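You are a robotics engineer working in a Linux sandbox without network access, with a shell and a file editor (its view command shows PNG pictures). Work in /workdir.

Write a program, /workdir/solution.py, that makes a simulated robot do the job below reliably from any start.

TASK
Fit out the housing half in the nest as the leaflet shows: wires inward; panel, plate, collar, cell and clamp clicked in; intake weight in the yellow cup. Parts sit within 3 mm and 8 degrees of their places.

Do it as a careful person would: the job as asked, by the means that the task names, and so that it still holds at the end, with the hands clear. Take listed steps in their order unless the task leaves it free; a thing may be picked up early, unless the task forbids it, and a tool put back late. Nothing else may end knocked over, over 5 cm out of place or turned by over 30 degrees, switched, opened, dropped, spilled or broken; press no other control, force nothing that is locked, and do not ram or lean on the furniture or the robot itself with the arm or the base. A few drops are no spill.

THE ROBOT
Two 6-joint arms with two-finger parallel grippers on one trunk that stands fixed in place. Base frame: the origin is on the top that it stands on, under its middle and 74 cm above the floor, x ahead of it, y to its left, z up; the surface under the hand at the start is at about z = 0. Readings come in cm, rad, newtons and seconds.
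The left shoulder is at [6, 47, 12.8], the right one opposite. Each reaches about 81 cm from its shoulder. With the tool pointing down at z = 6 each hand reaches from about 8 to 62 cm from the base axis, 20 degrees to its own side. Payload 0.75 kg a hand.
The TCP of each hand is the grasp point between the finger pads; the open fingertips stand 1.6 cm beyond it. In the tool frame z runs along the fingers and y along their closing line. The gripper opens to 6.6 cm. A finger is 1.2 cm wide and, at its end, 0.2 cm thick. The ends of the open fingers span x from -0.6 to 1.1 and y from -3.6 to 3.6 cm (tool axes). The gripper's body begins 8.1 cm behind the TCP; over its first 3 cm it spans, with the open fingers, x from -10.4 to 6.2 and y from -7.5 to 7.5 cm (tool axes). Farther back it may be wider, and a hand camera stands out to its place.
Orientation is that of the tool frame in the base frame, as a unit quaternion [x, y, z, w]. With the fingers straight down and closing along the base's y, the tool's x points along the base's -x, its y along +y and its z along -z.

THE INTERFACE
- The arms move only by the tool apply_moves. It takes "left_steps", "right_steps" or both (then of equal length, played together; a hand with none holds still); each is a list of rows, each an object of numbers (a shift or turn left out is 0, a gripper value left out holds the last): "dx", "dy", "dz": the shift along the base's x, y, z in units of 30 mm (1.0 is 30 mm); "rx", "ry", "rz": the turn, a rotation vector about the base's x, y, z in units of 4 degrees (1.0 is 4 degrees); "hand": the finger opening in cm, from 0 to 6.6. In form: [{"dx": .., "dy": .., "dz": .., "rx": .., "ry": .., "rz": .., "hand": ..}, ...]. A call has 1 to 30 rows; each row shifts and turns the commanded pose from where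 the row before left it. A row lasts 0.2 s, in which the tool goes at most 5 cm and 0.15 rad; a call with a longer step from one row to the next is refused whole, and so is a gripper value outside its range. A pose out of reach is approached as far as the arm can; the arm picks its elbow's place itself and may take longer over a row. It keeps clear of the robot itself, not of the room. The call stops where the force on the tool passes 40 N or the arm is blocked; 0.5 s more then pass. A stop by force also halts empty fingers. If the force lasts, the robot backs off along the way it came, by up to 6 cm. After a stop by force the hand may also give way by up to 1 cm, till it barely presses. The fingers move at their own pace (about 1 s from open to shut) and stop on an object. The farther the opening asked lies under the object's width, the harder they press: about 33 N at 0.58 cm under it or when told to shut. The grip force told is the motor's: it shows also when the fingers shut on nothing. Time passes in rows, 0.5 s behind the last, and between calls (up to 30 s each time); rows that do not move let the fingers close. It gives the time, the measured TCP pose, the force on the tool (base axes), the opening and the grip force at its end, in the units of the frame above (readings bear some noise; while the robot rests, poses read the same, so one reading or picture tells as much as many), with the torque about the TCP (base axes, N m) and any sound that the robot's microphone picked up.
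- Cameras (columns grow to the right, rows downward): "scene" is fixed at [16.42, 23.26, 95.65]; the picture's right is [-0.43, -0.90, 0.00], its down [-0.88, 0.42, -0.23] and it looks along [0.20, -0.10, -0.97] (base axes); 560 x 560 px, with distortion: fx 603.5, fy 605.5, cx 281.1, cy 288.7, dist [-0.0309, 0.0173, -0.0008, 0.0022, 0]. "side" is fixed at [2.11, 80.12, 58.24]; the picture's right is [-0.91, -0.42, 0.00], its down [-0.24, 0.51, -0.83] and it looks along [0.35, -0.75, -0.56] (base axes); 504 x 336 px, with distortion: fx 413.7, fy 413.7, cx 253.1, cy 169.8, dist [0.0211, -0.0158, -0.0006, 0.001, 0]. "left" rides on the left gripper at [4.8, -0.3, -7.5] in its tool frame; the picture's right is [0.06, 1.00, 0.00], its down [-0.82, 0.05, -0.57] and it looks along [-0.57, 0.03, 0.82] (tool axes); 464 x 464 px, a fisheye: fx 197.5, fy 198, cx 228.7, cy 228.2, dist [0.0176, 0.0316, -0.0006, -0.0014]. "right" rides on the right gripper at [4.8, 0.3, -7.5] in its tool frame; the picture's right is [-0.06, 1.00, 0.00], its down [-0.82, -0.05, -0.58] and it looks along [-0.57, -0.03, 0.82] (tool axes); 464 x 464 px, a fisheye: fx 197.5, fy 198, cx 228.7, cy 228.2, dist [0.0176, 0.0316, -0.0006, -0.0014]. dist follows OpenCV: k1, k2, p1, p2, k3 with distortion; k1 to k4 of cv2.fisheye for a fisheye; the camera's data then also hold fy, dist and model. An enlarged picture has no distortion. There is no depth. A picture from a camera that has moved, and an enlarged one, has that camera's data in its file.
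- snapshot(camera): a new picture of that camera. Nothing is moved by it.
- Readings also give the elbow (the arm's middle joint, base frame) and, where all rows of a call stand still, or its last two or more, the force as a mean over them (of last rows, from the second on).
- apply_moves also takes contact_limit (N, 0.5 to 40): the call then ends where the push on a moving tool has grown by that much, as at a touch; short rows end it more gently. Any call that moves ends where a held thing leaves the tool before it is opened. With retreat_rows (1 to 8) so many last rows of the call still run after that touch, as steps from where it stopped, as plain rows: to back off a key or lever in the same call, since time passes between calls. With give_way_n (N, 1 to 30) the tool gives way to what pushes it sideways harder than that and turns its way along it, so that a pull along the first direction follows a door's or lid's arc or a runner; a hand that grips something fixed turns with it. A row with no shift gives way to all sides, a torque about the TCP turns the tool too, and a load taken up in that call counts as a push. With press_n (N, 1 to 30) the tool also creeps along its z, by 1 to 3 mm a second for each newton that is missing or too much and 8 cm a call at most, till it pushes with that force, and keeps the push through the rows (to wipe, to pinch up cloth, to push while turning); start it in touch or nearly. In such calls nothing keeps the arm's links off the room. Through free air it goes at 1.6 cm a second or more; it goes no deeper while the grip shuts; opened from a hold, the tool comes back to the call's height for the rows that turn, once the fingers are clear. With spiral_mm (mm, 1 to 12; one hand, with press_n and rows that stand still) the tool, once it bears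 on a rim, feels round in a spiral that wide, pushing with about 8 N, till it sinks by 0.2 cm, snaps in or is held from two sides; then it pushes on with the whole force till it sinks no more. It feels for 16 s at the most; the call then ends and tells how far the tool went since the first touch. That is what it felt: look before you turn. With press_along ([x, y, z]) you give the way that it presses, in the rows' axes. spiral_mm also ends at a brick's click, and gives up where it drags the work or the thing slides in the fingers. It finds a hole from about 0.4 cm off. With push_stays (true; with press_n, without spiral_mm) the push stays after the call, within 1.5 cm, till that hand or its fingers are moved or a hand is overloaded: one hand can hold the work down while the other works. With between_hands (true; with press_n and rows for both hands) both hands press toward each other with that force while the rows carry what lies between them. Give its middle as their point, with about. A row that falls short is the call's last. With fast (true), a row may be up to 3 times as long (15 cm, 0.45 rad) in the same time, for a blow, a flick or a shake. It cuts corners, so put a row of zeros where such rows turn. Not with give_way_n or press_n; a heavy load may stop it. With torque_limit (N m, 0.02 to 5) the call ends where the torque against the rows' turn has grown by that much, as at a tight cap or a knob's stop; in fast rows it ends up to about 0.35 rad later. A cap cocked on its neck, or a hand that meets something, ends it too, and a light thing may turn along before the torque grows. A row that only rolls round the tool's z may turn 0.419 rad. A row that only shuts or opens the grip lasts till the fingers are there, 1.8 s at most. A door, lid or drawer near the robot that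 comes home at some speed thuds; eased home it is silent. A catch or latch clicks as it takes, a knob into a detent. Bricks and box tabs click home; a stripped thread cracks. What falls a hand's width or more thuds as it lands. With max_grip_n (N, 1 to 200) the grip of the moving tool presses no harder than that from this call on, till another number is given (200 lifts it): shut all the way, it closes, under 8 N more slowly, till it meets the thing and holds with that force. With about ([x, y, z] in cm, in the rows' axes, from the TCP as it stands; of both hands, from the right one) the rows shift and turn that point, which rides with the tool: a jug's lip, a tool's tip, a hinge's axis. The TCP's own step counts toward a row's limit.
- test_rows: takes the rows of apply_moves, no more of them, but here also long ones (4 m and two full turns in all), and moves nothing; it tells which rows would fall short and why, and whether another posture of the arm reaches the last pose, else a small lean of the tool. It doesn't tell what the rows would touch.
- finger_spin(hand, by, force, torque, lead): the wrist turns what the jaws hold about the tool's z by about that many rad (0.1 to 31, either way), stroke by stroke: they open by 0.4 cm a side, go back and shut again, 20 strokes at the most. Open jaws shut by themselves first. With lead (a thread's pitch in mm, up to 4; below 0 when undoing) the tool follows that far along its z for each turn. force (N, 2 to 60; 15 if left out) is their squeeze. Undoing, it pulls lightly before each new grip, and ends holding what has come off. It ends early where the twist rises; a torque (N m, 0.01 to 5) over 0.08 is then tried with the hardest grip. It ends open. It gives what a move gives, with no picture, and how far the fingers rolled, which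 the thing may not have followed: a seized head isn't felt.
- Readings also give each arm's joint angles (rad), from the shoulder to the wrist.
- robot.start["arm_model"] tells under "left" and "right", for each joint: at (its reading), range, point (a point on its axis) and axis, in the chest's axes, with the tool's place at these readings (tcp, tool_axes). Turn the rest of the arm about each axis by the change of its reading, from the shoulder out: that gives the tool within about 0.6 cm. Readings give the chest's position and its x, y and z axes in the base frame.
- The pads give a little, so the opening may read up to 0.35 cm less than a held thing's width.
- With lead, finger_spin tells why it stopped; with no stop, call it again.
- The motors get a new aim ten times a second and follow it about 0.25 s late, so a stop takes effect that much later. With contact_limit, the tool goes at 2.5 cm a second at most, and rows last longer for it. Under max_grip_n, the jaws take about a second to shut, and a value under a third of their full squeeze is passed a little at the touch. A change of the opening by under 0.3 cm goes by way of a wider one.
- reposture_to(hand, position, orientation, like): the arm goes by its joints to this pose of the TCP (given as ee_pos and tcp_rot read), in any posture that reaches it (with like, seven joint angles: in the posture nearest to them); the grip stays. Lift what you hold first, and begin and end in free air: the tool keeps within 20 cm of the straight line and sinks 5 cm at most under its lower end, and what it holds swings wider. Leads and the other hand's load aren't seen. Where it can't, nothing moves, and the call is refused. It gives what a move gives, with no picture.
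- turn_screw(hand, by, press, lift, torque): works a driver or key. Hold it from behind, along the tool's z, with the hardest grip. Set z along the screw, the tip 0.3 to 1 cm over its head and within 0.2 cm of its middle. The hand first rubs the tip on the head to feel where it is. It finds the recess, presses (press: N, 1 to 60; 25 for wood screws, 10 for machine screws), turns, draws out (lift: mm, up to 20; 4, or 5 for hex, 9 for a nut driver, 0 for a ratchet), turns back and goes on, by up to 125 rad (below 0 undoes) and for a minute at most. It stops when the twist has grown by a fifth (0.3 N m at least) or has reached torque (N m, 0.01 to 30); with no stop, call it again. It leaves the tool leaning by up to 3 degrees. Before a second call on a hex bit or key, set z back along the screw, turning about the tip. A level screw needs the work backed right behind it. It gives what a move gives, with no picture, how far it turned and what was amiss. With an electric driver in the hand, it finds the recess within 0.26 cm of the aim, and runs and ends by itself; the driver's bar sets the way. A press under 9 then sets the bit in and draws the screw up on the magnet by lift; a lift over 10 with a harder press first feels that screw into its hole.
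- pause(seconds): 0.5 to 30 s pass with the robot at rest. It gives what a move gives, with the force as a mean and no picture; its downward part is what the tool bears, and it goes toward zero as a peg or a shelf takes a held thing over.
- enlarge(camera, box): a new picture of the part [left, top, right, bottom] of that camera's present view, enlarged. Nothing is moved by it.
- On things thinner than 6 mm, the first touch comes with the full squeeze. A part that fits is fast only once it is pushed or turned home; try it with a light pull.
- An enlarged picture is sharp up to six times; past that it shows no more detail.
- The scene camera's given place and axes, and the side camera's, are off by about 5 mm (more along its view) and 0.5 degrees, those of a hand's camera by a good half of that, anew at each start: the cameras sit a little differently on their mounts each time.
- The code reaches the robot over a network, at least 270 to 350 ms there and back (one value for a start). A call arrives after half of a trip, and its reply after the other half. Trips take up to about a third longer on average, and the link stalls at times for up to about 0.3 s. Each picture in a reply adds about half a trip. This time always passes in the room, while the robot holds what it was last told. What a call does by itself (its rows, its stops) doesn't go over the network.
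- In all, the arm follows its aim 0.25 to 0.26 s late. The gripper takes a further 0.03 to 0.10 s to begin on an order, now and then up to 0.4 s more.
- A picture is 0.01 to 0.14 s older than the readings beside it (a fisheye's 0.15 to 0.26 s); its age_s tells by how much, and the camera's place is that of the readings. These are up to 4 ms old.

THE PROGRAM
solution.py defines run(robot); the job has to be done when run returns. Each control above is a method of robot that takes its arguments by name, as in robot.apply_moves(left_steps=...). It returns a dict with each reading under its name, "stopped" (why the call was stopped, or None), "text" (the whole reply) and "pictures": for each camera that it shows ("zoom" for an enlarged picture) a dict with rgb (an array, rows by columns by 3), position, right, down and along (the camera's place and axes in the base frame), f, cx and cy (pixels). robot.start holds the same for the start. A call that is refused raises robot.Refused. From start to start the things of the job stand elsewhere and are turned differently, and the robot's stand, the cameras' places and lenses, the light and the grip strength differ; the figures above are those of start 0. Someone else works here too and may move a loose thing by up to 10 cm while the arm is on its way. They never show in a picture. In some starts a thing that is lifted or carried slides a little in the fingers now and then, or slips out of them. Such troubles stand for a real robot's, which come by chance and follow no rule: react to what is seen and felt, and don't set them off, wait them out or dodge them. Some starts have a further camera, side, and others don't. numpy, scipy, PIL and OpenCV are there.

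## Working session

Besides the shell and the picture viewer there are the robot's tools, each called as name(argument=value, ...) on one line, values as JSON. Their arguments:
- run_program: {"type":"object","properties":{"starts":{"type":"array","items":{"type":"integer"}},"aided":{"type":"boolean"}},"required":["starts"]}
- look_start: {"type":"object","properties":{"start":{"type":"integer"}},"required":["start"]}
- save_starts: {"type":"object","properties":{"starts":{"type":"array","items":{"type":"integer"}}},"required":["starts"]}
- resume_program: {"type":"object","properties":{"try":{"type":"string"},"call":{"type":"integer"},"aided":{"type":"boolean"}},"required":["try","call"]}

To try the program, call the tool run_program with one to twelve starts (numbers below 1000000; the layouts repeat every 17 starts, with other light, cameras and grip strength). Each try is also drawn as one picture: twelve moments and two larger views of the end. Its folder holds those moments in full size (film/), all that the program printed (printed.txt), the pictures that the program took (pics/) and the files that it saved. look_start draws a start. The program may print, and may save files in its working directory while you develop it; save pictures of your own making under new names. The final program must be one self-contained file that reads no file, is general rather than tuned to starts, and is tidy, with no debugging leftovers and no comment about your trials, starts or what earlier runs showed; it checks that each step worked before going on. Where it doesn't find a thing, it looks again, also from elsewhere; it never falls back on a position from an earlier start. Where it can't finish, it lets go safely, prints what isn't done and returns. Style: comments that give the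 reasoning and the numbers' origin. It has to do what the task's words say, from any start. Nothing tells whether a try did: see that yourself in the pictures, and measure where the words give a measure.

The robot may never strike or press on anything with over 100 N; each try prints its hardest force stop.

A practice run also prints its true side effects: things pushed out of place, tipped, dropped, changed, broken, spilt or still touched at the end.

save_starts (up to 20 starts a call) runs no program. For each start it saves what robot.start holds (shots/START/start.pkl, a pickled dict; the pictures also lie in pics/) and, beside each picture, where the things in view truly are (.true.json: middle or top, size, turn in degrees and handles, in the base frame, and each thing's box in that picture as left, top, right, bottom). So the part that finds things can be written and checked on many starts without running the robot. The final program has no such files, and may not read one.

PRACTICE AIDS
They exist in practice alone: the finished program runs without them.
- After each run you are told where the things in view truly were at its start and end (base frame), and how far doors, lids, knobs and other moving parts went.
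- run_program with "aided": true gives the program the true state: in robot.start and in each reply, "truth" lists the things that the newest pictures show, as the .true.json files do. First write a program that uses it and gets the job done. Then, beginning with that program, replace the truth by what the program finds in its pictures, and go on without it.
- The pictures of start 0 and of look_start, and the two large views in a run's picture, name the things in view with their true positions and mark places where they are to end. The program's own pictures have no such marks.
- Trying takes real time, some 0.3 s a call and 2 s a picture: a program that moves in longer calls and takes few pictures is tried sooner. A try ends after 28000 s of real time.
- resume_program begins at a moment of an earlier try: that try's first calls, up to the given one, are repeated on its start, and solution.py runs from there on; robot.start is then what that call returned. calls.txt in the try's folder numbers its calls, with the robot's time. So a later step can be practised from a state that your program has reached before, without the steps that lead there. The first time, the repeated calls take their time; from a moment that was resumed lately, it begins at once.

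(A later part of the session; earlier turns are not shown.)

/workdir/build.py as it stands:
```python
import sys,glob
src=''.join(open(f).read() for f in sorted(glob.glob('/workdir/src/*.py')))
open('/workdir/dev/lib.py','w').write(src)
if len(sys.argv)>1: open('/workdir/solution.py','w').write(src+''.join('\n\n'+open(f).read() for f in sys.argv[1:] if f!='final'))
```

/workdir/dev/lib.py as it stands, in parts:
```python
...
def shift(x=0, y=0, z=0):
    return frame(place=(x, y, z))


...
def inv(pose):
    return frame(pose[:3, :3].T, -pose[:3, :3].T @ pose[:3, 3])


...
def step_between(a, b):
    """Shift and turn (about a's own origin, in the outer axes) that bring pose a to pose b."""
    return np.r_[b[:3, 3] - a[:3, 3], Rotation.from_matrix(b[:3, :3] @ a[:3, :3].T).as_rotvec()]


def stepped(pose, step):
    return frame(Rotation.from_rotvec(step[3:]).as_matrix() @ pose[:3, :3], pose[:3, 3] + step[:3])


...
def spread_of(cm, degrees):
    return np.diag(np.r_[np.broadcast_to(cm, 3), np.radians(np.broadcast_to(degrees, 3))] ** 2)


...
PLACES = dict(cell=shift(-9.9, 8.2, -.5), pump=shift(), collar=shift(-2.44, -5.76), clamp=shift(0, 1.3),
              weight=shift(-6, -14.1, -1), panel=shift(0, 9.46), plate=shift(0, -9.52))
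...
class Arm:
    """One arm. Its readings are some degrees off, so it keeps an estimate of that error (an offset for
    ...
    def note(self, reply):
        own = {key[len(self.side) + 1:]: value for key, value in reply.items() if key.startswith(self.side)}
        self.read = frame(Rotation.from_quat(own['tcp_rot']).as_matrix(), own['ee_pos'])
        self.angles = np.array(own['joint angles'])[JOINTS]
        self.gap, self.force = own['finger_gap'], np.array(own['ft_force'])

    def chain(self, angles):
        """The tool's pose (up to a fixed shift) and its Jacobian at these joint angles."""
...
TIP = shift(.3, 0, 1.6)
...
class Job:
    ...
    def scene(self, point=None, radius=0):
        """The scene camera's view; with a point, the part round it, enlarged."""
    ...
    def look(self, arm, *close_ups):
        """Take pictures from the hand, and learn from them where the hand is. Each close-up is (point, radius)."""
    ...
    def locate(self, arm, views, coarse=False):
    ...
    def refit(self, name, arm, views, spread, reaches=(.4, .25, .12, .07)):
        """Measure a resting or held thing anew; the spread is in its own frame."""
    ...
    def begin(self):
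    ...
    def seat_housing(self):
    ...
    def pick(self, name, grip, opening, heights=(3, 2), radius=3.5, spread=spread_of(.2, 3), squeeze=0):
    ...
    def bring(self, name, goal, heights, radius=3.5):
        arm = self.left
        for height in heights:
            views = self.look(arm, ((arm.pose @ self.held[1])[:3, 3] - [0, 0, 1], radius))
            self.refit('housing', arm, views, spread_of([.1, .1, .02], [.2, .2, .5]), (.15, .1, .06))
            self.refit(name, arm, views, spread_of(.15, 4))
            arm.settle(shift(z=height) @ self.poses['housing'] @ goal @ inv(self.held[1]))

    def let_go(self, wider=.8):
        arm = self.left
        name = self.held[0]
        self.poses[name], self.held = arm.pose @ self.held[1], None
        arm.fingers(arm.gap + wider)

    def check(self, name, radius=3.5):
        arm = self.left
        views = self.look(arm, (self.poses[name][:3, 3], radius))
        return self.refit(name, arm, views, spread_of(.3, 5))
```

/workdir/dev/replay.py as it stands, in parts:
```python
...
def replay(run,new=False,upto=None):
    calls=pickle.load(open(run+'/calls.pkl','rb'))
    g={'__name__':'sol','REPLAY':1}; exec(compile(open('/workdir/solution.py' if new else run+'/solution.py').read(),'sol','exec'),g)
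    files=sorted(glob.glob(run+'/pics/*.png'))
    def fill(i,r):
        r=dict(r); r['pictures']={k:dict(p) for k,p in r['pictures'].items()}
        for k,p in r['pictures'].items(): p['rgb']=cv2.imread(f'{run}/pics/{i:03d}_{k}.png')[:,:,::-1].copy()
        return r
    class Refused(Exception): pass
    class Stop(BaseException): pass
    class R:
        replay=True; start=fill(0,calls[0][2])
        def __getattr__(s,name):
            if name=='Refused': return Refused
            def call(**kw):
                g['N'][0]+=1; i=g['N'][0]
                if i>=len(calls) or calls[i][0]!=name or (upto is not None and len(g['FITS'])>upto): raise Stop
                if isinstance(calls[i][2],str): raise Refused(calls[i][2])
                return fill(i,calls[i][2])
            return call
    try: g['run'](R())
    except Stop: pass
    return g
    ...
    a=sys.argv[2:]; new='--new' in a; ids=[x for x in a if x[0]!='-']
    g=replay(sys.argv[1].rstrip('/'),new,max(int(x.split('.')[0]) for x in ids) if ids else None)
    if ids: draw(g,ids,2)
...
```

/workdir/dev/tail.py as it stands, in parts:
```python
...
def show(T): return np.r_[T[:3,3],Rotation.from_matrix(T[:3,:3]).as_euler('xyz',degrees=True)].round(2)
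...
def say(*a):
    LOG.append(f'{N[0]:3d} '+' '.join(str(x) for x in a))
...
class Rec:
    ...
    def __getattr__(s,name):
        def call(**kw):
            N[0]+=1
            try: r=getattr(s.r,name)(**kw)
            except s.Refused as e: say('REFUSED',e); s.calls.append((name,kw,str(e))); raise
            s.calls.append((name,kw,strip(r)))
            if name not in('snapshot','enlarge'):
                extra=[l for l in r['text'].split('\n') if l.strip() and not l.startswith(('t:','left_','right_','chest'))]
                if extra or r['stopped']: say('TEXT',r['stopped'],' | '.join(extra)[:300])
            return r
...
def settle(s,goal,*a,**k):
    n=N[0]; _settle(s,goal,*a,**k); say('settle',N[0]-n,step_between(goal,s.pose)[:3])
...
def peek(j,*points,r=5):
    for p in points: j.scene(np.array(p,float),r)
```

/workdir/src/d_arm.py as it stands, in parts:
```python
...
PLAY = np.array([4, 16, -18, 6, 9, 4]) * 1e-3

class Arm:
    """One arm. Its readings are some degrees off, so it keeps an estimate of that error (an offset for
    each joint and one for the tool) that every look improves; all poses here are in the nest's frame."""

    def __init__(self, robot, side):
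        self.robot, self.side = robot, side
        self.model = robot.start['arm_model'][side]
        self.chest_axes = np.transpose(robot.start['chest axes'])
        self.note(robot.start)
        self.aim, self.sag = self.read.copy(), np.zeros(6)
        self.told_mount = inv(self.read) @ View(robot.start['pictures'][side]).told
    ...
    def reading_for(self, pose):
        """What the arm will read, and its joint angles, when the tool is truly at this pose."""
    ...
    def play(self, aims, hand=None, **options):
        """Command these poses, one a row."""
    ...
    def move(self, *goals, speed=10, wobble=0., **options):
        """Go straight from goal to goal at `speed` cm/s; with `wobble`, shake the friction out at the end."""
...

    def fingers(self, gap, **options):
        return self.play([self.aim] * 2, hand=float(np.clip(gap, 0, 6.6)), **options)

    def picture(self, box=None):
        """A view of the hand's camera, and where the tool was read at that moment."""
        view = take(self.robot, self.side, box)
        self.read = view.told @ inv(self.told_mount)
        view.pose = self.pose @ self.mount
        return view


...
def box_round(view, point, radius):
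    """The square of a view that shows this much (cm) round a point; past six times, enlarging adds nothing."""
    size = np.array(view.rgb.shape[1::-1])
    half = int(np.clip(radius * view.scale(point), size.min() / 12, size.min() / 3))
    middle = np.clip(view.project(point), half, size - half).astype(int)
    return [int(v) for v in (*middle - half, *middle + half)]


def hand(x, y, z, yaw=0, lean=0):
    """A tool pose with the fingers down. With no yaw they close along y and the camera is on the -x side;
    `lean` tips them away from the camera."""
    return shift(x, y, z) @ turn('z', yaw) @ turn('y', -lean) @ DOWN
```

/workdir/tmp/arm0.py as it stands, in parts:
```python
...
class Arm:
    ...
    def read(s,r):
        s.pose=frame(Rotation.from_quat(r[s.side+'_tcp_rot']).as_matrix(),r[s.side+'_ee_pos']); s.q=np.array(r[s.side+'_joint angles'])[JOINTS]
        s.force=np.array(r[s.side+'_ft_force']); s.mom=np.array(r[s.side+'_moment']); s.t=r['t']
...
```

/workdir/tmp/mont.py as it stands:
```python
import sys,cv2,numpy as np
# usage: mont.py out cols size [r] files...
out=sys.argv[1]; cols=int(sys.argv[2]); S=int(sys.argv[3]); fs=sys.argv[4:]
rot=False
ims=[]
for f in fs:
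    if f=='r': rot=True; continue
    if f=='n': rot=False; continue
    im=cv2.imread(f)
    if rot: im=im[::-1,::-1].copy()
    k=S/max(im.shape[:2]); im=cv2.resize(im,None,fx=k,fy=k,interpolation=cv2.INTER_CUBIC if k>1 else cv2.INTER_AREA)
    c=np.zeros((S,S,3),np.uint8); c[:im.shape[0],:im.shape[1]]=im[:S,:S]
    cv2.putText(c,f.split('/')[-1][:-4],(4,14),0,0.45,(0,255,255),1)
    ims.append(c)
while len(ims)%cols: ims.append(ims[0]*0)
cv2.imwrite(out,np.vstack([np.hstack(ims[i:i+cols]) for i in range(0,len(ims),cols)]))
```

```bash
cd /workdir; ./L
```

```text
 1 TEXT None right joints allow a turn about the tool's z of: [2.269, -3.665]
 2 TEXT None left joints allow a turn about the tool's z of: [2.967, -2.967]
 3 fit 0 nest 0.96 n473 [-0.15 -0.46 -0.29 0.5 0.13 0.08] [34.85 11.04 2.71 0.5 0.13 0.08]
 3 fit 1 nest 0.48 n236 [0.21 0.47 -0.3 -0.48 0.19 0.18] [22.91 6.44 2.7 -0.48 0.19 -179.82]
 4 fit 2 housing 0.70 n289 [0.05 0.29 0.15 -0.24 -0.93 2.57] [9.62 23.3 -0.85 -0.26 -0.92 7.58]
 5 TEXT None left joints allow a turn about the tool's z of: [4.014, -1.92]
 6 TEXT None left joints allow a turn about the tool's z of: [4.014, -1.92]
 7 TEXT None left joints allow a turn about the tool's z of: [4.014, -1.92]
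 7 fingers left 6.6 -> 6.59 0.0 tip [-8.47 -2.66 6.14 0.46 -0.11 -0.08]
 9 fit 3 fingers 0.98 n238 [0.09 0.33 0.28 -0. 0.01 -0.01] 
 10 fit 4 world 0.86 n754 [-0.02 -1.76 0.33 -2.07 -1.57 -1.2] 
 11 TEXT None left joints allow a turn about the tool's z of: [3.491, -2.443]
 12 TEXT None left joints allow a turn about the tool's z of: [3.491, -2.443]
 13 fit 5 world 0.85 n609 [-0.48 0.03 -0.32 0.19 -0.22 -0.07] 
 13 fit 6 housing 0.79 n362 [-0.01 0.02 -0. 0.11 -0.41 0.03] [9.61 23.32 -0.85 -0.15 -1.34 7.6]
 14 TEXT None left joints allow a turn about the tool's z of: [3.491, -2.443]
 15 TEXT None left joints allow a turn about the tool's z of: [3.491, -2.443]
 16 TEXT None left joints allow a turn about the tool's z of: [3.491, -2.443]
 16 settle 3 [-0.04 -0. -0.01]
 17 fit 7 world 0.86 n469 [0.07 -0.08 -0.02 -0.12 0.15 -0.2] 
 17 fit 8 housing 0.87 n368 [-0.01 -0. -0.01 0.3 -0.18 -0.03] [9.6 23.31 -0.87 0.15 -1.52 7.57]
 18 TEXT None left joints allow a turn about the tool's z of: [3.491, -2.443]
 18 settle 1 [-0.07 -0.03 -0.01]
 19 TEXT None left joints allow a turn about the tool's z of: [3.491, -2.443]
 20 TEXT None left joints allow a turn about the tool's z of: [3.491, -2.443]
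 20 fingers left 0 -> 1.4 33.2 tip [2.12 23.63 -2.1 0.07 -1.45 7.49]
 21 TEXT None left joints allow a turn about the tool's z of: [3.491, -2.443]
 22 TEXT None left joints allow a turn about the tool's z of: [4.014, -1.92]
 23 TEXT None left joints allow a turn about the tool's z of: [4.014, -1.92]
 24 fit 9 world 0.88 n119 [0.04 0.11 0.13 0.13 0.19 0.24] 
 24 fit 10 housing 0.95 n270 [0.08 0.38 -0.05 0.11 -0.16 2.64] [0.09 0.35 2.49 0.74 -0.71 2.3]
 25 TEXT None left joints allow a turn about the tool's z of: [4.014, -2.094]
 26 TEXT None left joints allow a turn about the tool's z of: [4.014, -2.094]
 27 TEXT None left joints allow a turn about the tool's z of: [4.014, -2.094]
 28 TEXT None left joints allow a turn about the tool's z of: [4.014, -2.094]
 28 settle 4 [0.07 0.03 0.02]
 29 fit 11 world 0.94 n136 [0.03 -0.05 0.09 0.27 0.27 -0.01] 
 29 fit 12 housing 0.97 n276 [0.01 0.04 -0.01 -0.15 0.1 0.27] [0.05 0.1 2.2 -0.31 -0.21 0.41]
 30 TEXT None left joints allow a turn about the tool's z of: [4.014, -2.094]
 31 TEXT None left joints allow a turn about the tool's z of: [4.014, -2.094]
 31 settle 2 [-0.07 0.03 0.04]
 32 TEXT None left joints allow a turn about the tool's z of: [4.014, -2.094]
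 33 TEXT None left joints allow a turn about the tool's z of: [4.014, -2.094]
 33 fingers left 3.5 -> 3.5 0.0 tip [-7.35 1.22 -0.96 -0.24 -0.07 -2.78]
 34 TEXT None left joints allow a turn about the tool's z of: [4.014, -2.094]
 35 fit 13 world 0.78 n738 [0. -0.12 0.02 0.1 -0.33 0.06] 
 35 fit 14 housing 0.92 n402 [0.06 0.1 0.01 -0.32 0.54 0.68] [0.14 0.1 0.03 -0.53 0.35 0.88]
 36 TEXT None left joints allow a turn about the tool's z of: [4.014, -2.094]
 37 TEXT None left joints allow a turn about the tool's z of: [2.094, -3.84]
 38 TEXT None left joints allow a turn about the tool's z of: [2.094, -3.84]
 39 fit 15 world 0.72 n568 [0.24 0.22 -0.13 0.18 0.71 0.2] 
 40 fit 16 world 0.69 n606 [0.01 0.02 -0. -0.01 0.02 0.02] 
 40 fit 17 cell 0.96 n447 [0.02 0.05 -0.09 -0.29 -0.49 -0.27] [6.26 3.77 -0.6 -0.29 -0.49 -90.27]
 41 TEXT None left joints allow a turn about the tool's z of: [2.094, -3.84]
 42 TEXT None left joints allow a turn about the tool's z of: [2.094, -3.84]
 43 TEXT None left joints allow a turn about the tool's z of: [2.094, -3.84]
 44 TEXT None left joints allow a turn about the tool's z of: [2.094, -3.84]
 44 settle 4 [0.12 0.04 0.11]
 45 fit 18 world 0.73 n492 [-0.07 0.03 -0.03 -0.1 0.02 0.] 
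 46 fit 19 world 0.74 n567 [0.03 -0.01 0.01 0.01 0.02 -0.04] 
 46 fit 20 cell 0.96 n459 [0.01 0. -0.03 0. -0.95 -0.02] [6.26 3.76 -0.63 -0.29 -1.44 -90.28]
 47 TEXT None left joints allow a turn about the tool's z of: [2.094, -3.84]
 48 TEXT None left joints allow a turn about the tool's z of: [2.094, -3.84]
 49 TEXT None left joints allow a turn about the tool's z of: [2.094, -3.84]
 50 TEXT None left joints allow a turn about the tool's z of: [2.094, -3.84]
 50 settle 4 [0.08 -0.07 0.08]
 51 TEXT None left joints allow a turn about the tool's z of: [2.094, -3.84]
 52 TEXT None left joints allow a turn about the tool's z of: [2.094, -3.84]
 52 fingers left 0 -> 1.3 32.9 tip [6.24 3.85 -0.9 -0.26 -1.42 -90.03]
 53 TEXT None left joints allow a turn about the tool's z of: [2.094, -3.84]
 54 TEXT None left joints allow a turn about the tool's z of: [4.014, -1.92]
 55 TEXT None left joints allow a turn about the tool's z of: [4.014, -1.92]
 56 fit 21 world 0.75 n439 [-0.19 -0.21 0.21 0.03 -0.63 -0.33] 
 57 fit 22 world 0.78 n513 [-0. 0.02 0. 0.01 -0.06 -0.01] 
 57 fit 23 housing 0.90 n285 [-0. -0.02 -0. -0.01 -0.08 -0.07] [0.13 0.08 0.03 -0.53 0.27 0.81]
 57 fit 24 cell 0.97 n269 [-0.12 -0.01 -0.25 0.01 1.66 0.16] [-9.58 8.22 2.07 -0.9 1. 1.13]
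 58 TEXT None left joints allow a turn about the tool's z of: [4.014, -1.92]
 59 TEXT None left joints allow a turn about the tool's z of: [4.014, -1.92]
 60 TEXT None left joints allow a turn about the tool's z of: [4.014, -1.92]
 60 settle 3 [-0.05 0.03 -0.02]
 61 fit 25 world 0.74 n415 [-0.02 -0.01 -0.03 -0.01 -0.04 -0.02] 
 62 fit 26 world 0.77 n488 [-0. 0.01 -0. -0.03 -0.02 -0.01] 
 62 fit 27 housing 0.90 n283 [0. -0. 0. 0.02 -0.05 -0.01] [0.14 0.07 0.03 -0.51 0.22 0.81]
 62 fit 28 cell 0.95 n261 [0.01 -0. -0.02 0.58 -0.14 -0.05] [-9.89 8.15 1.3 0.52 -0. 0.86]
 63 TEXT None left joints allow a turn about the tool's z of: [4.014, -1.92]
 63 settle 1 [-0.04 -0. -0.02]
 64 TEXT None left joints allow a turn about the tool's z of: [4.014, -1.92]
 64 fingers left 1.8399999999999999 -> 1.85 0.0 tip [-9.9 8.11 0.19 -1.22 -1.1 1.08]
 65 TEXT None left joints allow a turn about the tool's z of: [4.014, -1.92]
 66 fit 29 world 0.68 n529 [0.02 0.12 -0.01 -0.17 0.03 -0.09] 
 67 fit 30 world 0.67 n623 [0. 0.03 0.03 -0.02 0.04 0.] 
 67 fit 31 cell 0.96 n448 [0.08 -0.01 0.4 -0.3 -2.65 0.25] [-9.8 8.13 -0.1 -0.81 -2.42 1.09]
 68 TEXT None left joints allow a turn about the tool's z of: [4.014, -1.92]
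 68 fingers left 0.5 -> 0.56 0.0 tip [-9.82 7.94 3.21 -1.04 -1.15 0.91]
 69 TEXT None left joints allow a turn about the tool's z of: [4.014, -2.094]
 70 TEXT None left joints allow a turn about the tool's z of: [4.014, -2.094]
 71 TEXT None left joints allow a turn about the tool's z of: [4.014, -2.094]
 72 TEXT None left joints allow a turn about the tool's z of: [4.014, -2.094]
 72 settle 4 [-0.04 0.05 0.05]
 73 TEXT None left joints allow a turn about the tool's z of: [4.014, -2.094]
 73 press 0.3 [-9.64 7.86 0.84 -0.72 -0.32 -0.13] [0.1 -1.1 4.8]
 74 TEXT None left joints allow a turn about the tool's z of: [4.014, -2.094]
 74 press 0.6 [-9.63 7.81 0.66 -0.83 -0.44 -0.12] [0.3 -0.7 7.6]
 75 TEXT None left joints allow a turn about the tool's z of: [4.014, -2.094]
 75 press 1 [-9.62 7.64 0.34 -1.06 -0.56 -0.35] [-0.4 -2.6 9.7]
 76 TEXT None left joints allow a turn about the tool's z of: [4.014, -2.094] | heard: snap
 76 press 1.5 [-9.59 7.49 -0. -1.29 -0.68 -0.46] [-1.1 -0.8 14.5]
 77 TEXT None left joints allow a turn about the tool's z of: [4.014, -2.094]
 77 press 2 [-9.61 7.19 -0.14 -2.09 -1.03 -0.56] [0. -5.4 17.4]
 78 TEXT None left joints allow a turn about the tool's z of: [4.014, -2.094]
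 79 fit 32 world 0.31 n287 [0.11 0.12 0.16 0.19 0.45 -0.17] 
 80 fit 33 world 0.37 n397 [0.03 -0.08 -0.05 -0.06 0.27 0.11] 
 80 fit 34 cell 0.23 n108 [0.06 0.28 -0.06 -0.27 2.33 5.48] [-9.74 8.4 -0.16 -1.2 0.01 6.53]
 81 TEXT None left joints allow a turn about the tool's z of: [3.316, -2.618]
```

```bash
cd /workdir; sed -i "s/and not l.startswith(('t:','left_','right_','chest'))/and not l.startswith(('t:','left_','right_','chest','left joints allow','right joints allow'))/" dev/tail.py; python3 dev/replay.py runs/013_start0 20.1 24.1 31.1 29 32 34.1; ls runs/013_start0/pics | tail -6; python3 tmp/mont.py tmp/m2.png 2 560 runs/013_start0/pics/08[34]_zoom.png
```

```text
 578, in take
  File "/workdir/dev/replay.py", line 22, in call
    return fill(i,calls[i][2])
  File "/workdir/dev/replay.py", line 10, in fill
    for k,p in r['pictures'].items(): p['rgb']=cv2.imread(f'{run}/pics/{i:03d}_{k}.png')[:,:,::-1].copy()
                                               ~~~~~~~~~~~~~~~~~~~~~~~~~~~~~~~~~~~~~~~~~^^^^^^^^^^
TypeError: 'NoneType' object is not subscriptable

109_scene.json
109_scene.png
110_zoom.json
110_zoom.png
111_zoom.json
111_zoom.png[ WARN:0@1.108] global loadsave.cpp:275 findDecoder imread_('runs/013_start0/pics/003_scene.png'): can't open/read file: check file path/integrity
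Traceback (most recent call last):
  File "/workdir/dev/replay.py", line 39, in <module>
    if ids: draw(g,ids,2)
            ~~~~^^^^^^^^^
  File "/workdir/dev/replay.py", line 30, in draw
    i,_,k=str(i).partition('.'); n,name,views,things,hiders=g['FITS'][int(i)]
                                                            ~~~~~~~~~^^^^^^^^
IndexError: list index out of range
```

View /workdir/tmp/m.png

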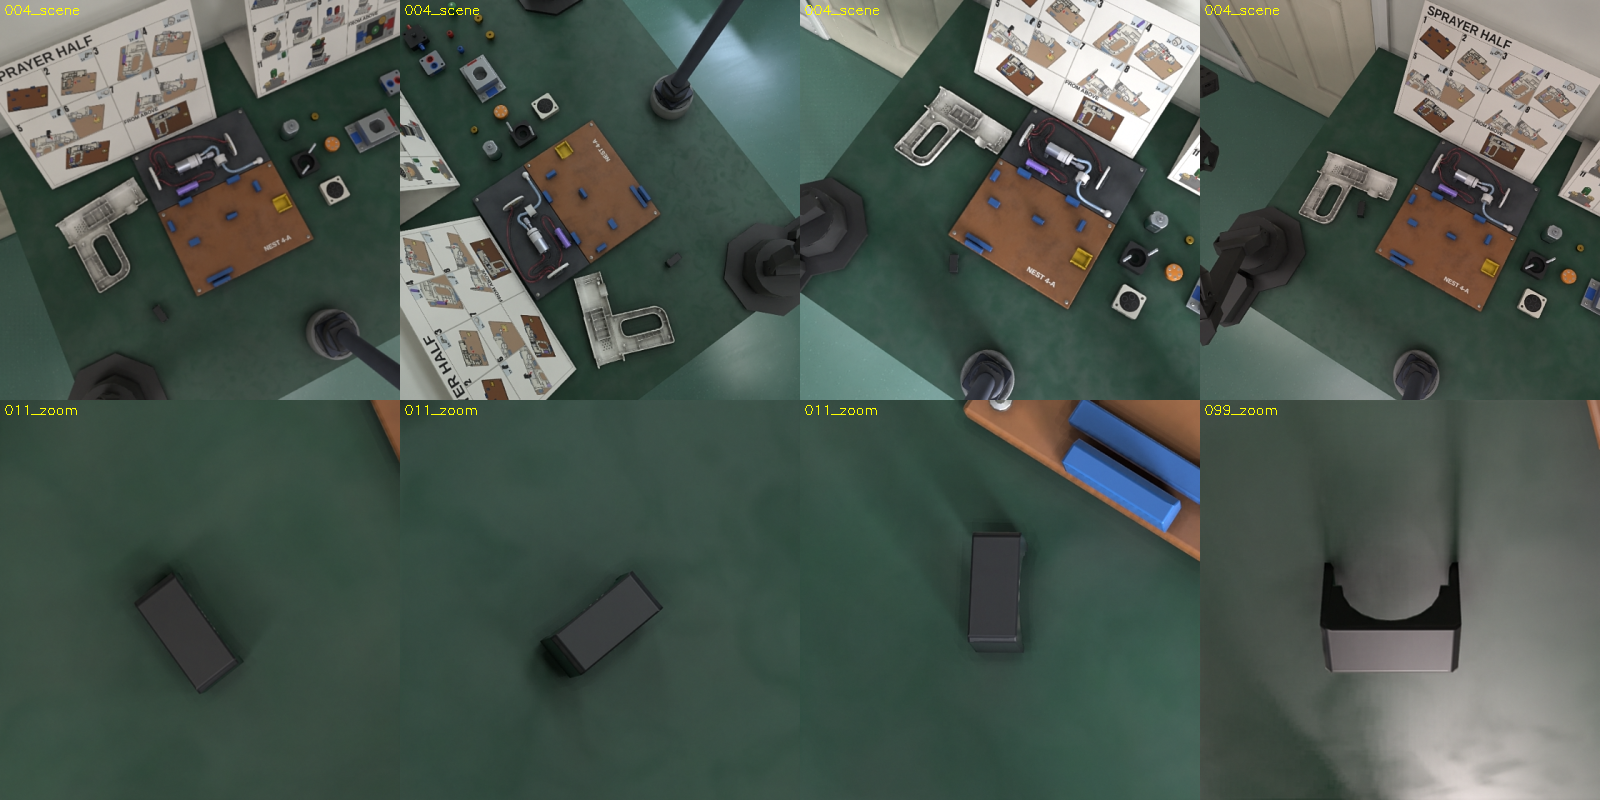

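View /workdir/tmp/m2.png

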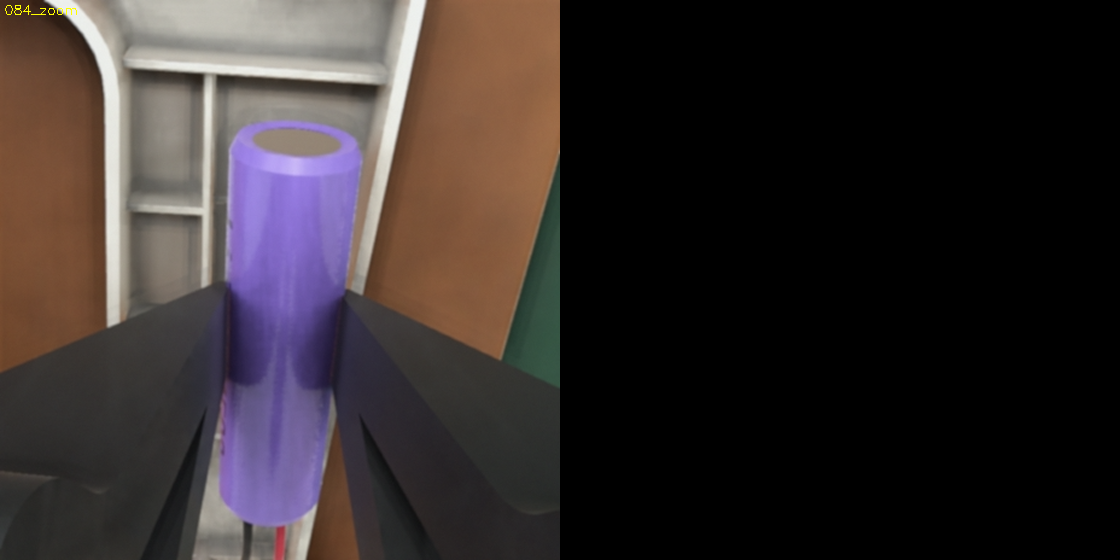

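```bash
cd /workdir; python3 - <<'E'
s=open('dev/replay.py').read()
s=s.replace("""    files=sorted(glob.glob(run+'/pics/*.png'))""","""    files=sorted((f for f in glob.glob(run+'/pics/*.png') if '/000_' not in f),key=lambda f:int(f.split('/')[-1].split('_')[0]))
    pc=[i for i,c in enumerate(calls) if i and not isinstance(c[2],str) and c[2]['pictures']]; where=dict(zip(pc,files)); g['WHERE']=where""")
s=s.replace("cv2.imread(f'{run}/pics/{i:03d}_{k}.png')","cv2.imread(where[i] if i else f'{run}/pics/000_{k}.png')")
s=s.replace("""        i,_,k=str(i).partition('.'); n""","""        if i[0]=='c':
            im=cv2.imread(g['WHERE'][int(i[1:])])[::-1,::-1,::-1].copy(); cv2.putText(im,i,(4,14),0,.5,(255,255,0),1); ims.append(im); continue
        i,_,k=str(i).partition('.'); n""")
s=s.replace("max(int(x.split('.')[0]) for x in ids) if ids else None","max([int(x.split('.')[0]) for x in ids if x[0]!='c']+[-1]) if ids else None")
s=s.replace("    g=replay(sys.argv[1].rstrip('/'),","    run=sys.argv[1].rstrip('/'); run=sorted(glob.glob('/workdir/runs/*'))[-1] if run=='.' else sorted(glob.glob(f'/workdir/runs/{run}*'))[0]\n    g=replay(run,")
open('dev/replay.py','w').write(s)
E
printf '#!/bin/bash\npython3 /workdir/dev/replay.py "$@"\n' > R; chmod +x R; ./R . 20.1 31.1 29 32 c83 c84
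```

```text
(no output)
```

View /workdir/tmp/m.png

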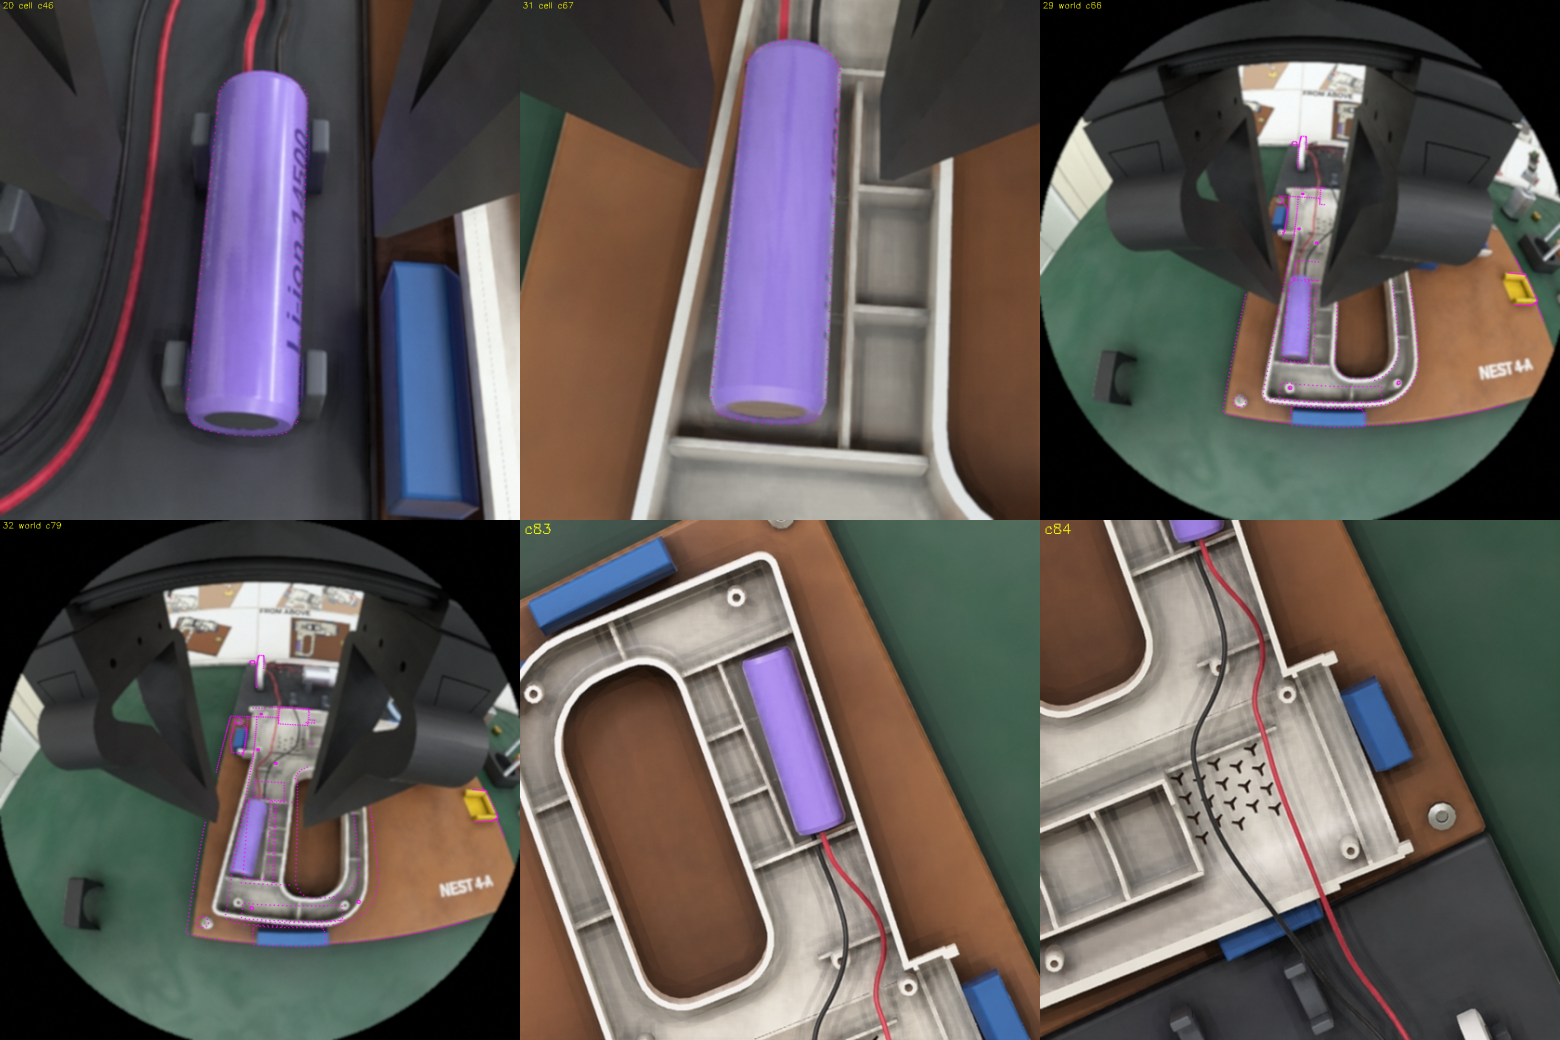

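```bash
cd /workdir; cat > tmp/t2.py <<'E'
import sys; sys.path.insert(0,'dev')
from util import *
calls=pickle.load(open('runs/013_start0/calls.pkl','rb'))
class Rb: start=calls[0][2]
Rb.start['pictures']['left']['rgb']=None
a=Arm(Rb,'left'); aim=a.read.copy()
for i,(n,kw,r) in enumerate(calls):
    if n=='apply_moves' and 'left_steps' in kw:
        for row in kw['left_steps']: aim=stepped(aim,np.r_[[row[k]*3 for k in('dx','dy','dz')],np.radians([row[k]*4 for k in('rx','ry','rz')])])
        a.note(r); J=a.chain(a.angles)[1]; lag=step_between(a.read,aim)
        if i==72: l0=lag
        if 72<=i<=78: print(i,(lag-l0)[:3],(1000*np.linalg.solve(J,lag-l0)).round(0),a.force,r['left_moment'],J.T@np.r_[a.force/100,r['left_moment']])
o=pickle.load(open('runs/010_start2/out.pkl','rb'))
for sl in (slice(0,50),slice(50,100)):
    L=np.array([np.linalg.solve(J,step_between(p,aim)) for _,_,aim,p,q,F,M,J in o[sl]]); T=np.array([J.T@np.r_[F/100,M] for _,_,aim,p,q,F,M,J in o[sl]])
    print([ (round(np.polyfit(L[:,i],T[:,i],1)[0]),round(np.corrcoef(L[:,i],T[:,i])[0,1],2)) for i in range(6)])
E
python3 tmp/t2.py
```

```text
72 [0. 0. 0.] [-0. -0.  0.  0.  0. -0.] [ 0.6 -0.5 -2.3] [-0.09, 0.07, 0.07] [-0.15  0.72  0.3   0.09 -0.17  0.07]
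73 [-0.14  0.24 -0.55] [ 1. 10.  8. -3. -4.  5.] [ 0.1 -1.1  4.8] [0.2, 0.2, 0.05] [ 0.14 -1.5  -1.34  0.15  0.03  0.05]
74 [-0.15  0.28 -0.67] [ 0. 12.  9. -2. -5.  3.] [ 0.3 -0.7  7.6] [0.27, 0.25, 0.04] [ 0.01 -2.4  -1.9   0.09  0.13  0.04]
75 [-0.15  0.45 -0.77] [-2. 13. 12. -3. -4.  6.] [-0.4 -2.6  9.7] [0.32, 0.21, -0.04] [ 0.67 -3.24 -2.88  0.25 -0.13 -0.04]
76 [-0.18  0.59 -0.93] [-3. 15. 16. -3. -5.  7.] [-1.1 -0.8 14.5] [0.42, 0.23, -0.1] [ 0.59 -4.75 -3.34  0.12  0.27 -0.1 ]
77 [-0.15  0.86 -1.3 ] [-7. 24. 17. -6. -1.  7.] [ 0.  -5.4 17.4] [0.42, 0.28, -0.08] [ 1.14 -6.15 -5.74  0.4  -0.68 -0.08]
78 [-0.12  0.04  0.09] [ 2. -4.  2. -1.  2.  5.] [ 1.3 -1.3 -1.4] [0.18, -0.01, -0.1] [-0.03  0.56 -0.08 -0.21 -0.2  -0.11]
[(-80, np.float64(-0.5)), (43, np.float64(0.19)), (-176, np.float64(-0.5)), (-1, np.float64(-0.01)), (77, np.float64(0.19)), (-4, np.float64(-0.35))]
[(-47, np.float64(-0.23)), (-50, np.float64(-0.39)), (-444, np.float64(-0.85)), (-11, np.float64(-0.13)), (195, np.float64(0.4)), (-8, np.float64(-0.37))]
```

```bash
cd /workdir; python3 - <<'E'
s=open('src/d_arm.py').read()
s=s.replace("""

class Arm:""","""# How stiff each joint is (N m / rad), from the lag of the joints against the force while pressing.
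STIFFNESS = np.array([150, 265, 230, 20, 37, 10])


class Arm:""",1)
s=s.replace("""    def fingers(self""","""    def press(self, goal, newtons, rows=10):
        \"\"\"Push straight down toward a pose with about this force. The soft arm would skid outward under it,
        so the command leads by as much as the joints will give. Tells whether something snapped.\"\"\"
        reading, angles = self.reading_for(goal)
        jacobian = self.chain(angles)[1]
        give = jacobian @ (jacobian[2] * -newtons / 100 / STIFFNESS)
        step = step_between(self.aim, stepped(reading, self.sag + give))
        aims = [stepped(self.aim, step * (row + 1) / rows + jacobian @ PLAY * .6 * (-1) ** (row // 2)) for row in range(rows)]
        return 'snap' in self.play(aims + [stepped(self.aim, step)] * 2)['text']

    def fingers(self""")
open('src/d_arm.py','w').write(s)
s=open('dev/tail.py').read()
s+='''
_press=Arm.press
def press(s,goal,newtons,*a,**k):
    r=_press(s,goal,newtons,*a,**k); say('press',newtons,r,'off',step_between(goal,s.pose)[:3],'F',s.force); return r
Arm.press=press
def watch(j,P=None,r=7):
    if P is None:
        j.right.move(hand(-2,-32,22,yaw=85,lean=20),hand(0,-21,12,yaw=85,lean=25),speed=15,wobble=1); j.rv=j.right.picture(); j.locate(j.right,[j.rv],True); return
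    j.right.picture(box_round(j.rv,np.array(P,float),r))
'''
open('dev/tail.py','w').write(s)
E
cat > tmp/main.py <<'E'
def cell(j):
    a=j.left
    a.move(shift(z=4)@a.pose)
    j.pick('cell',hand(0,0,-.4)@inv(TIP),3.2,(3,1.5))
    a.move(shift(z=5)@a.pose,speed=5)
    g=j.poses['housing']@PLACES['cell']@inv(j.held[1])
    a.move(shift(z=5)@g,shift(z=2.5)@g,wobble=1.3,speed=6)
    j.bring('cell',PLACES['cell'],(1.8,.7))
    j.let_go(.6); a.move(shift(z=2)@a.pose,speed=4,wobble=1); j.poses['cell']=j.poses['housing']@PLACES['cell']@shift(z=.4)
    j.check('cell')
    a.fingers(.8)
    g=j.poses['housing']@PLACES['cell']@hand(0,0,.6)@inv(TIP)
    a.settle(shift(z=.7)@g)
    for f in (10,16,24):
        if a.press(g,f): break
    a.move(shift(z=2.5)@g,speed=4); a.fingers(4)
    j.poses['cell']=j.poses['housing']@PLACES['cell']
    v=j.look(a,(j.poses['cell'][:3,3],3.5)); j.refit('housing',a,v,spread_of(.2,2)); j.refit('cell',a,v,spread_of(.2,4))
    say('cell in housing',show(inv(j.poses['housing'])@j.poses['cell']))
def main(robot):
    j=Job(robot); j.begin(); j.seat_housing(); a=j.left
    cell(j)
    watch(j)
    a.move(shift(z=5)@a.pose)
    j.pick('pump',hand(0,1.2,-.4,yaw=-90)@inv(TIP),4.2,(3.5,2),radius=4.5)
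    p=a.pose
    for d in ([0,0,2],[0,0,5],[-5.6,0,5],[-11.2,0,5],[-11.2,0,2.5]):
        a.move(shift(*d)@p,speed=4); watch(j,np.array([7,-6,-1])+np.array(d)*[1,1,.5],9)
    a.move(shift(-11.2,0,2.5)@p,wobble=1.3)
    j.bring('pump',PLACES['pump'],(1.5,.3),radius=4.5)
    j.let_go(.8); a.move(shift(z=3)@a.pose,speed=4,wobble=1); watch(j,[-1,-6,0],6)
    j.check('pump',4.5)
    j.right.move(hand(-5,-35,22)); a.move(hand(-10,30,20)); j.scene(); peek(j,(0,-7,0),(3,6,0),r=9)
E
python3 build.py dev/tail.py tmp/main.py
```

```text
(no output)
```

run_program(starts=[0], aided=true)

```text
start 0: the program ran to its end; ended at 213 s after 69 calls; force stops 0; side effects: none; picture: runs/014_start0/film.png
truly, at the start (base frame, cm): bare housing half middle [39.3, 32.5, 0.8], turned -82.0 degrees; leaded pump middle [46.7, 9.7, 3.0], turned -90.0 degrees; piped intake weight middle [40.7, -3.6, 1.7], turned 90.0 degrees; leaded switch panel middle [46.7, 19.4, 3.0], turned -90.0 degrees; leaded lamp plate middle [46.7, 0.5, 3.0], turned -90.0 degrees; leaded battery cell middle [41.7, 13.8, 2.5], turned -180.0 degrees; piped bottle collar middle [44.3, 4.2, 3.0], turned -90.0 degrees; pump clamp middle [19.4, 30.8, 1.3], turned -78.0 degrees; crank case middle [35.5, -13.5, 3.6], turned -90.0 degrees; diaphragm holder middle [27.0, -16.5, 0.7], turned -90.0 degrees; short intake tube middle [41.2, 1.4, 2.0]; large motor middle [44.0, -13.5, 3.2], turned -90.0 degrees; red cell wire middle [43.4, 12.2, 1.7]; black cell wire middle [43.6, 11.7, 1.7]; wobble plate middle [37.0, -21.5, 0.9], turned -90.0 degrees; short feed tube middle [46.9, 5.0, 3.3]
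truly, at the end (base frame, cm): bare housing half middle [29.4, 10.2, 2.0], turned -92.0 degrees; leaded pump middle [46.7, 9.7, 3.0], turned -90.0 degrees; piped intake weight middle [40.7, -3.6, 1.7], turned 90.0 degrees; leaded switch panel middle [46.7, 19.4, 3.0], turned -90.0 degrees; leaded lamp plate middle [46.7, 0.5, 3.0], turned -90.0 degrees; leaded battery cell middle [25.7, 18.6, 2.6], turned -94.0 degrees; piped bottle collar middle [44.3, 4.2, 3.0], turned -90.0 degrees; pump clamp middle [19.4, 30.8, 1.3], turned -78.0 degrees; red cell wire middle [37.3, 17.7, 2.8]; black cell wire middle [37.7, 16.8, 3.0]; short intake tube middle [41.2, 1.4, 2.0]; black motor wire middle [48.7, 16.5, 2.2]; red motor wire middle [49.8, 16.5, 2.0]; short feed tube middle [46.9, 5.0, 3.3]; black lamp wire middle [51.1, 11.0, 1.9]; red lamp wire middle [51.7, 10.9, 1.7]
lf.side + '_steps': rows}, **options)
  File "solution.py", line 817, in call
    try: r=getattr(s.r,name)(**kw)
           ~~~~~~~~~~~~~~~~~^^^^^^
           ~~~~~~~~~~~~^^
Refused: row 1 steps farther than a row can; nothing moved
```

```bash
cd /workdir; ./L 48 | grep -v "fit.*world 0.[6-9]"; grep -n "enlarge\|snapshot" $(ls -d runs/* | tail -1)/calls.txt | tail -24 | cut -d: -f1 | tr '\n' ' '
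```

```text
 51 settle 4 [0.03 0.18 0.02]
 53 fit 24 housing 0.91 n286 [0. 0. -0. -0.03 -0.01 0.04] [0.07 0.11 0.09 -0.27 -0.09 0.57]
 53 fit 25 cell 0.96 n275 [0. -0. -0.02 0.22 -0.79 0.19] [-9.84 8.35 1.38 0.27 -1.04 0.91]
 54 settle 1 [-0.02 -0.04 0.02]
 55 fingers left 1.9300000000000002 -> 1.92 0.1 tip [-9.89 8.13 -0.08 -1.23 0.53 0.75]
 57 fit 26 world 0.59 n441 [0.02 0.26 -0.07 -0.21 -0.07 -0.24] 
 58 fit 27 world 0.57 n524 [0.01 0.03 0.01 -0.03 0. -0.06] 
 58 fit 28 cell 0.96 n408 [0.09 -0.05 0.1 -0.18 -0.26 -1.95] [-9.82 8.16 0.04 -0.44 -0.36 -1.38]
 59 fingers left 0.8 -> 0.81 0.0 tip [-9.9 7.73 1.99 -1.1 0.72 1.27]
 63 settle 4 [0.01 -0.06 -0.04]
 64 TEXT None heard: snap
 64 press 10 True off [0.06 0.17 -0.01] F [2.2 -1.8 4.7]
 66 fingers left 4 -> 4.02 0.1 tip [-9.83 8.38 2.27 0.5 0.35 0.6]
 67 fit 29 world 0.48 n413 [0.09 0.15 -0.03 -0.17 -0. -0.81] 
 68 fit 30 world 0.50 n528 [0.04 0.01 0.06 -0.02 0.15 -0.3] 
 68 fit 31 housing 0.86 n401 [-0.11 -0.14 0.1 -0.97 -0.1 -0.94] [-0.05 -0.04 0.19 -1.24 -0.2 -0.37]
 68 fit 32 cell 0.90 n427 [0.16 0.04 -0.03 0.39 1.85 -0.19] [-9.75 8.25 -0.49 0.12 1.76 0.37]
 68 cell in housing [-9.76 8.23 -0.47 1.36 1.95 0.79]
 69 REFUSED row 1 steps farther than a row can; nothing moved
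 69 Traceback (most recent call last):
 File "solution.py", line 843, in run
 try: main(rec)
 ~~~~^^^^^
 File "solution.py", line 885, in main
 watch(j)
 ~~~~~^^^
 File "solution.py", line 859, in watch
 j.right.move(hand(-2,-32,22,yaw=85,lean=20),hand(0,-21,12,yaw=85,lean=25),speed=15,wobble=1); j.rv=j.right.picture(); j.locate(j.right,[j.rv],True); return
 ~~~~~~~~~~~~^^^^^^^^^^^^^^^^^^^^^^^^^^^^^^^^^^^^^^^^^^^^^^^^^^^^^^^^^^^^^^^^^^^^^^^^^^^^^^^^
 File "solution.py", line 554, in move
 reply = self.play(aims[1:], **options)
 File "solution.py", line 532, in play
 reply = self.robot.apply_moves(**{self.side + '_steps': rows}, **options)
 File "solution.py", line 817, in call
 try: r=getattr(s.r,name)(**kw)
 ~~~~~~~~~~~~~~~~~^^^^^^
 ~~~~~~~~~~~~^^
Refused: row 1 steps farther than a row can; nothing moved

3 4 8 9 10 13 17 24 29 34 38 39 46 47 52 53 57 58 67 68 
```

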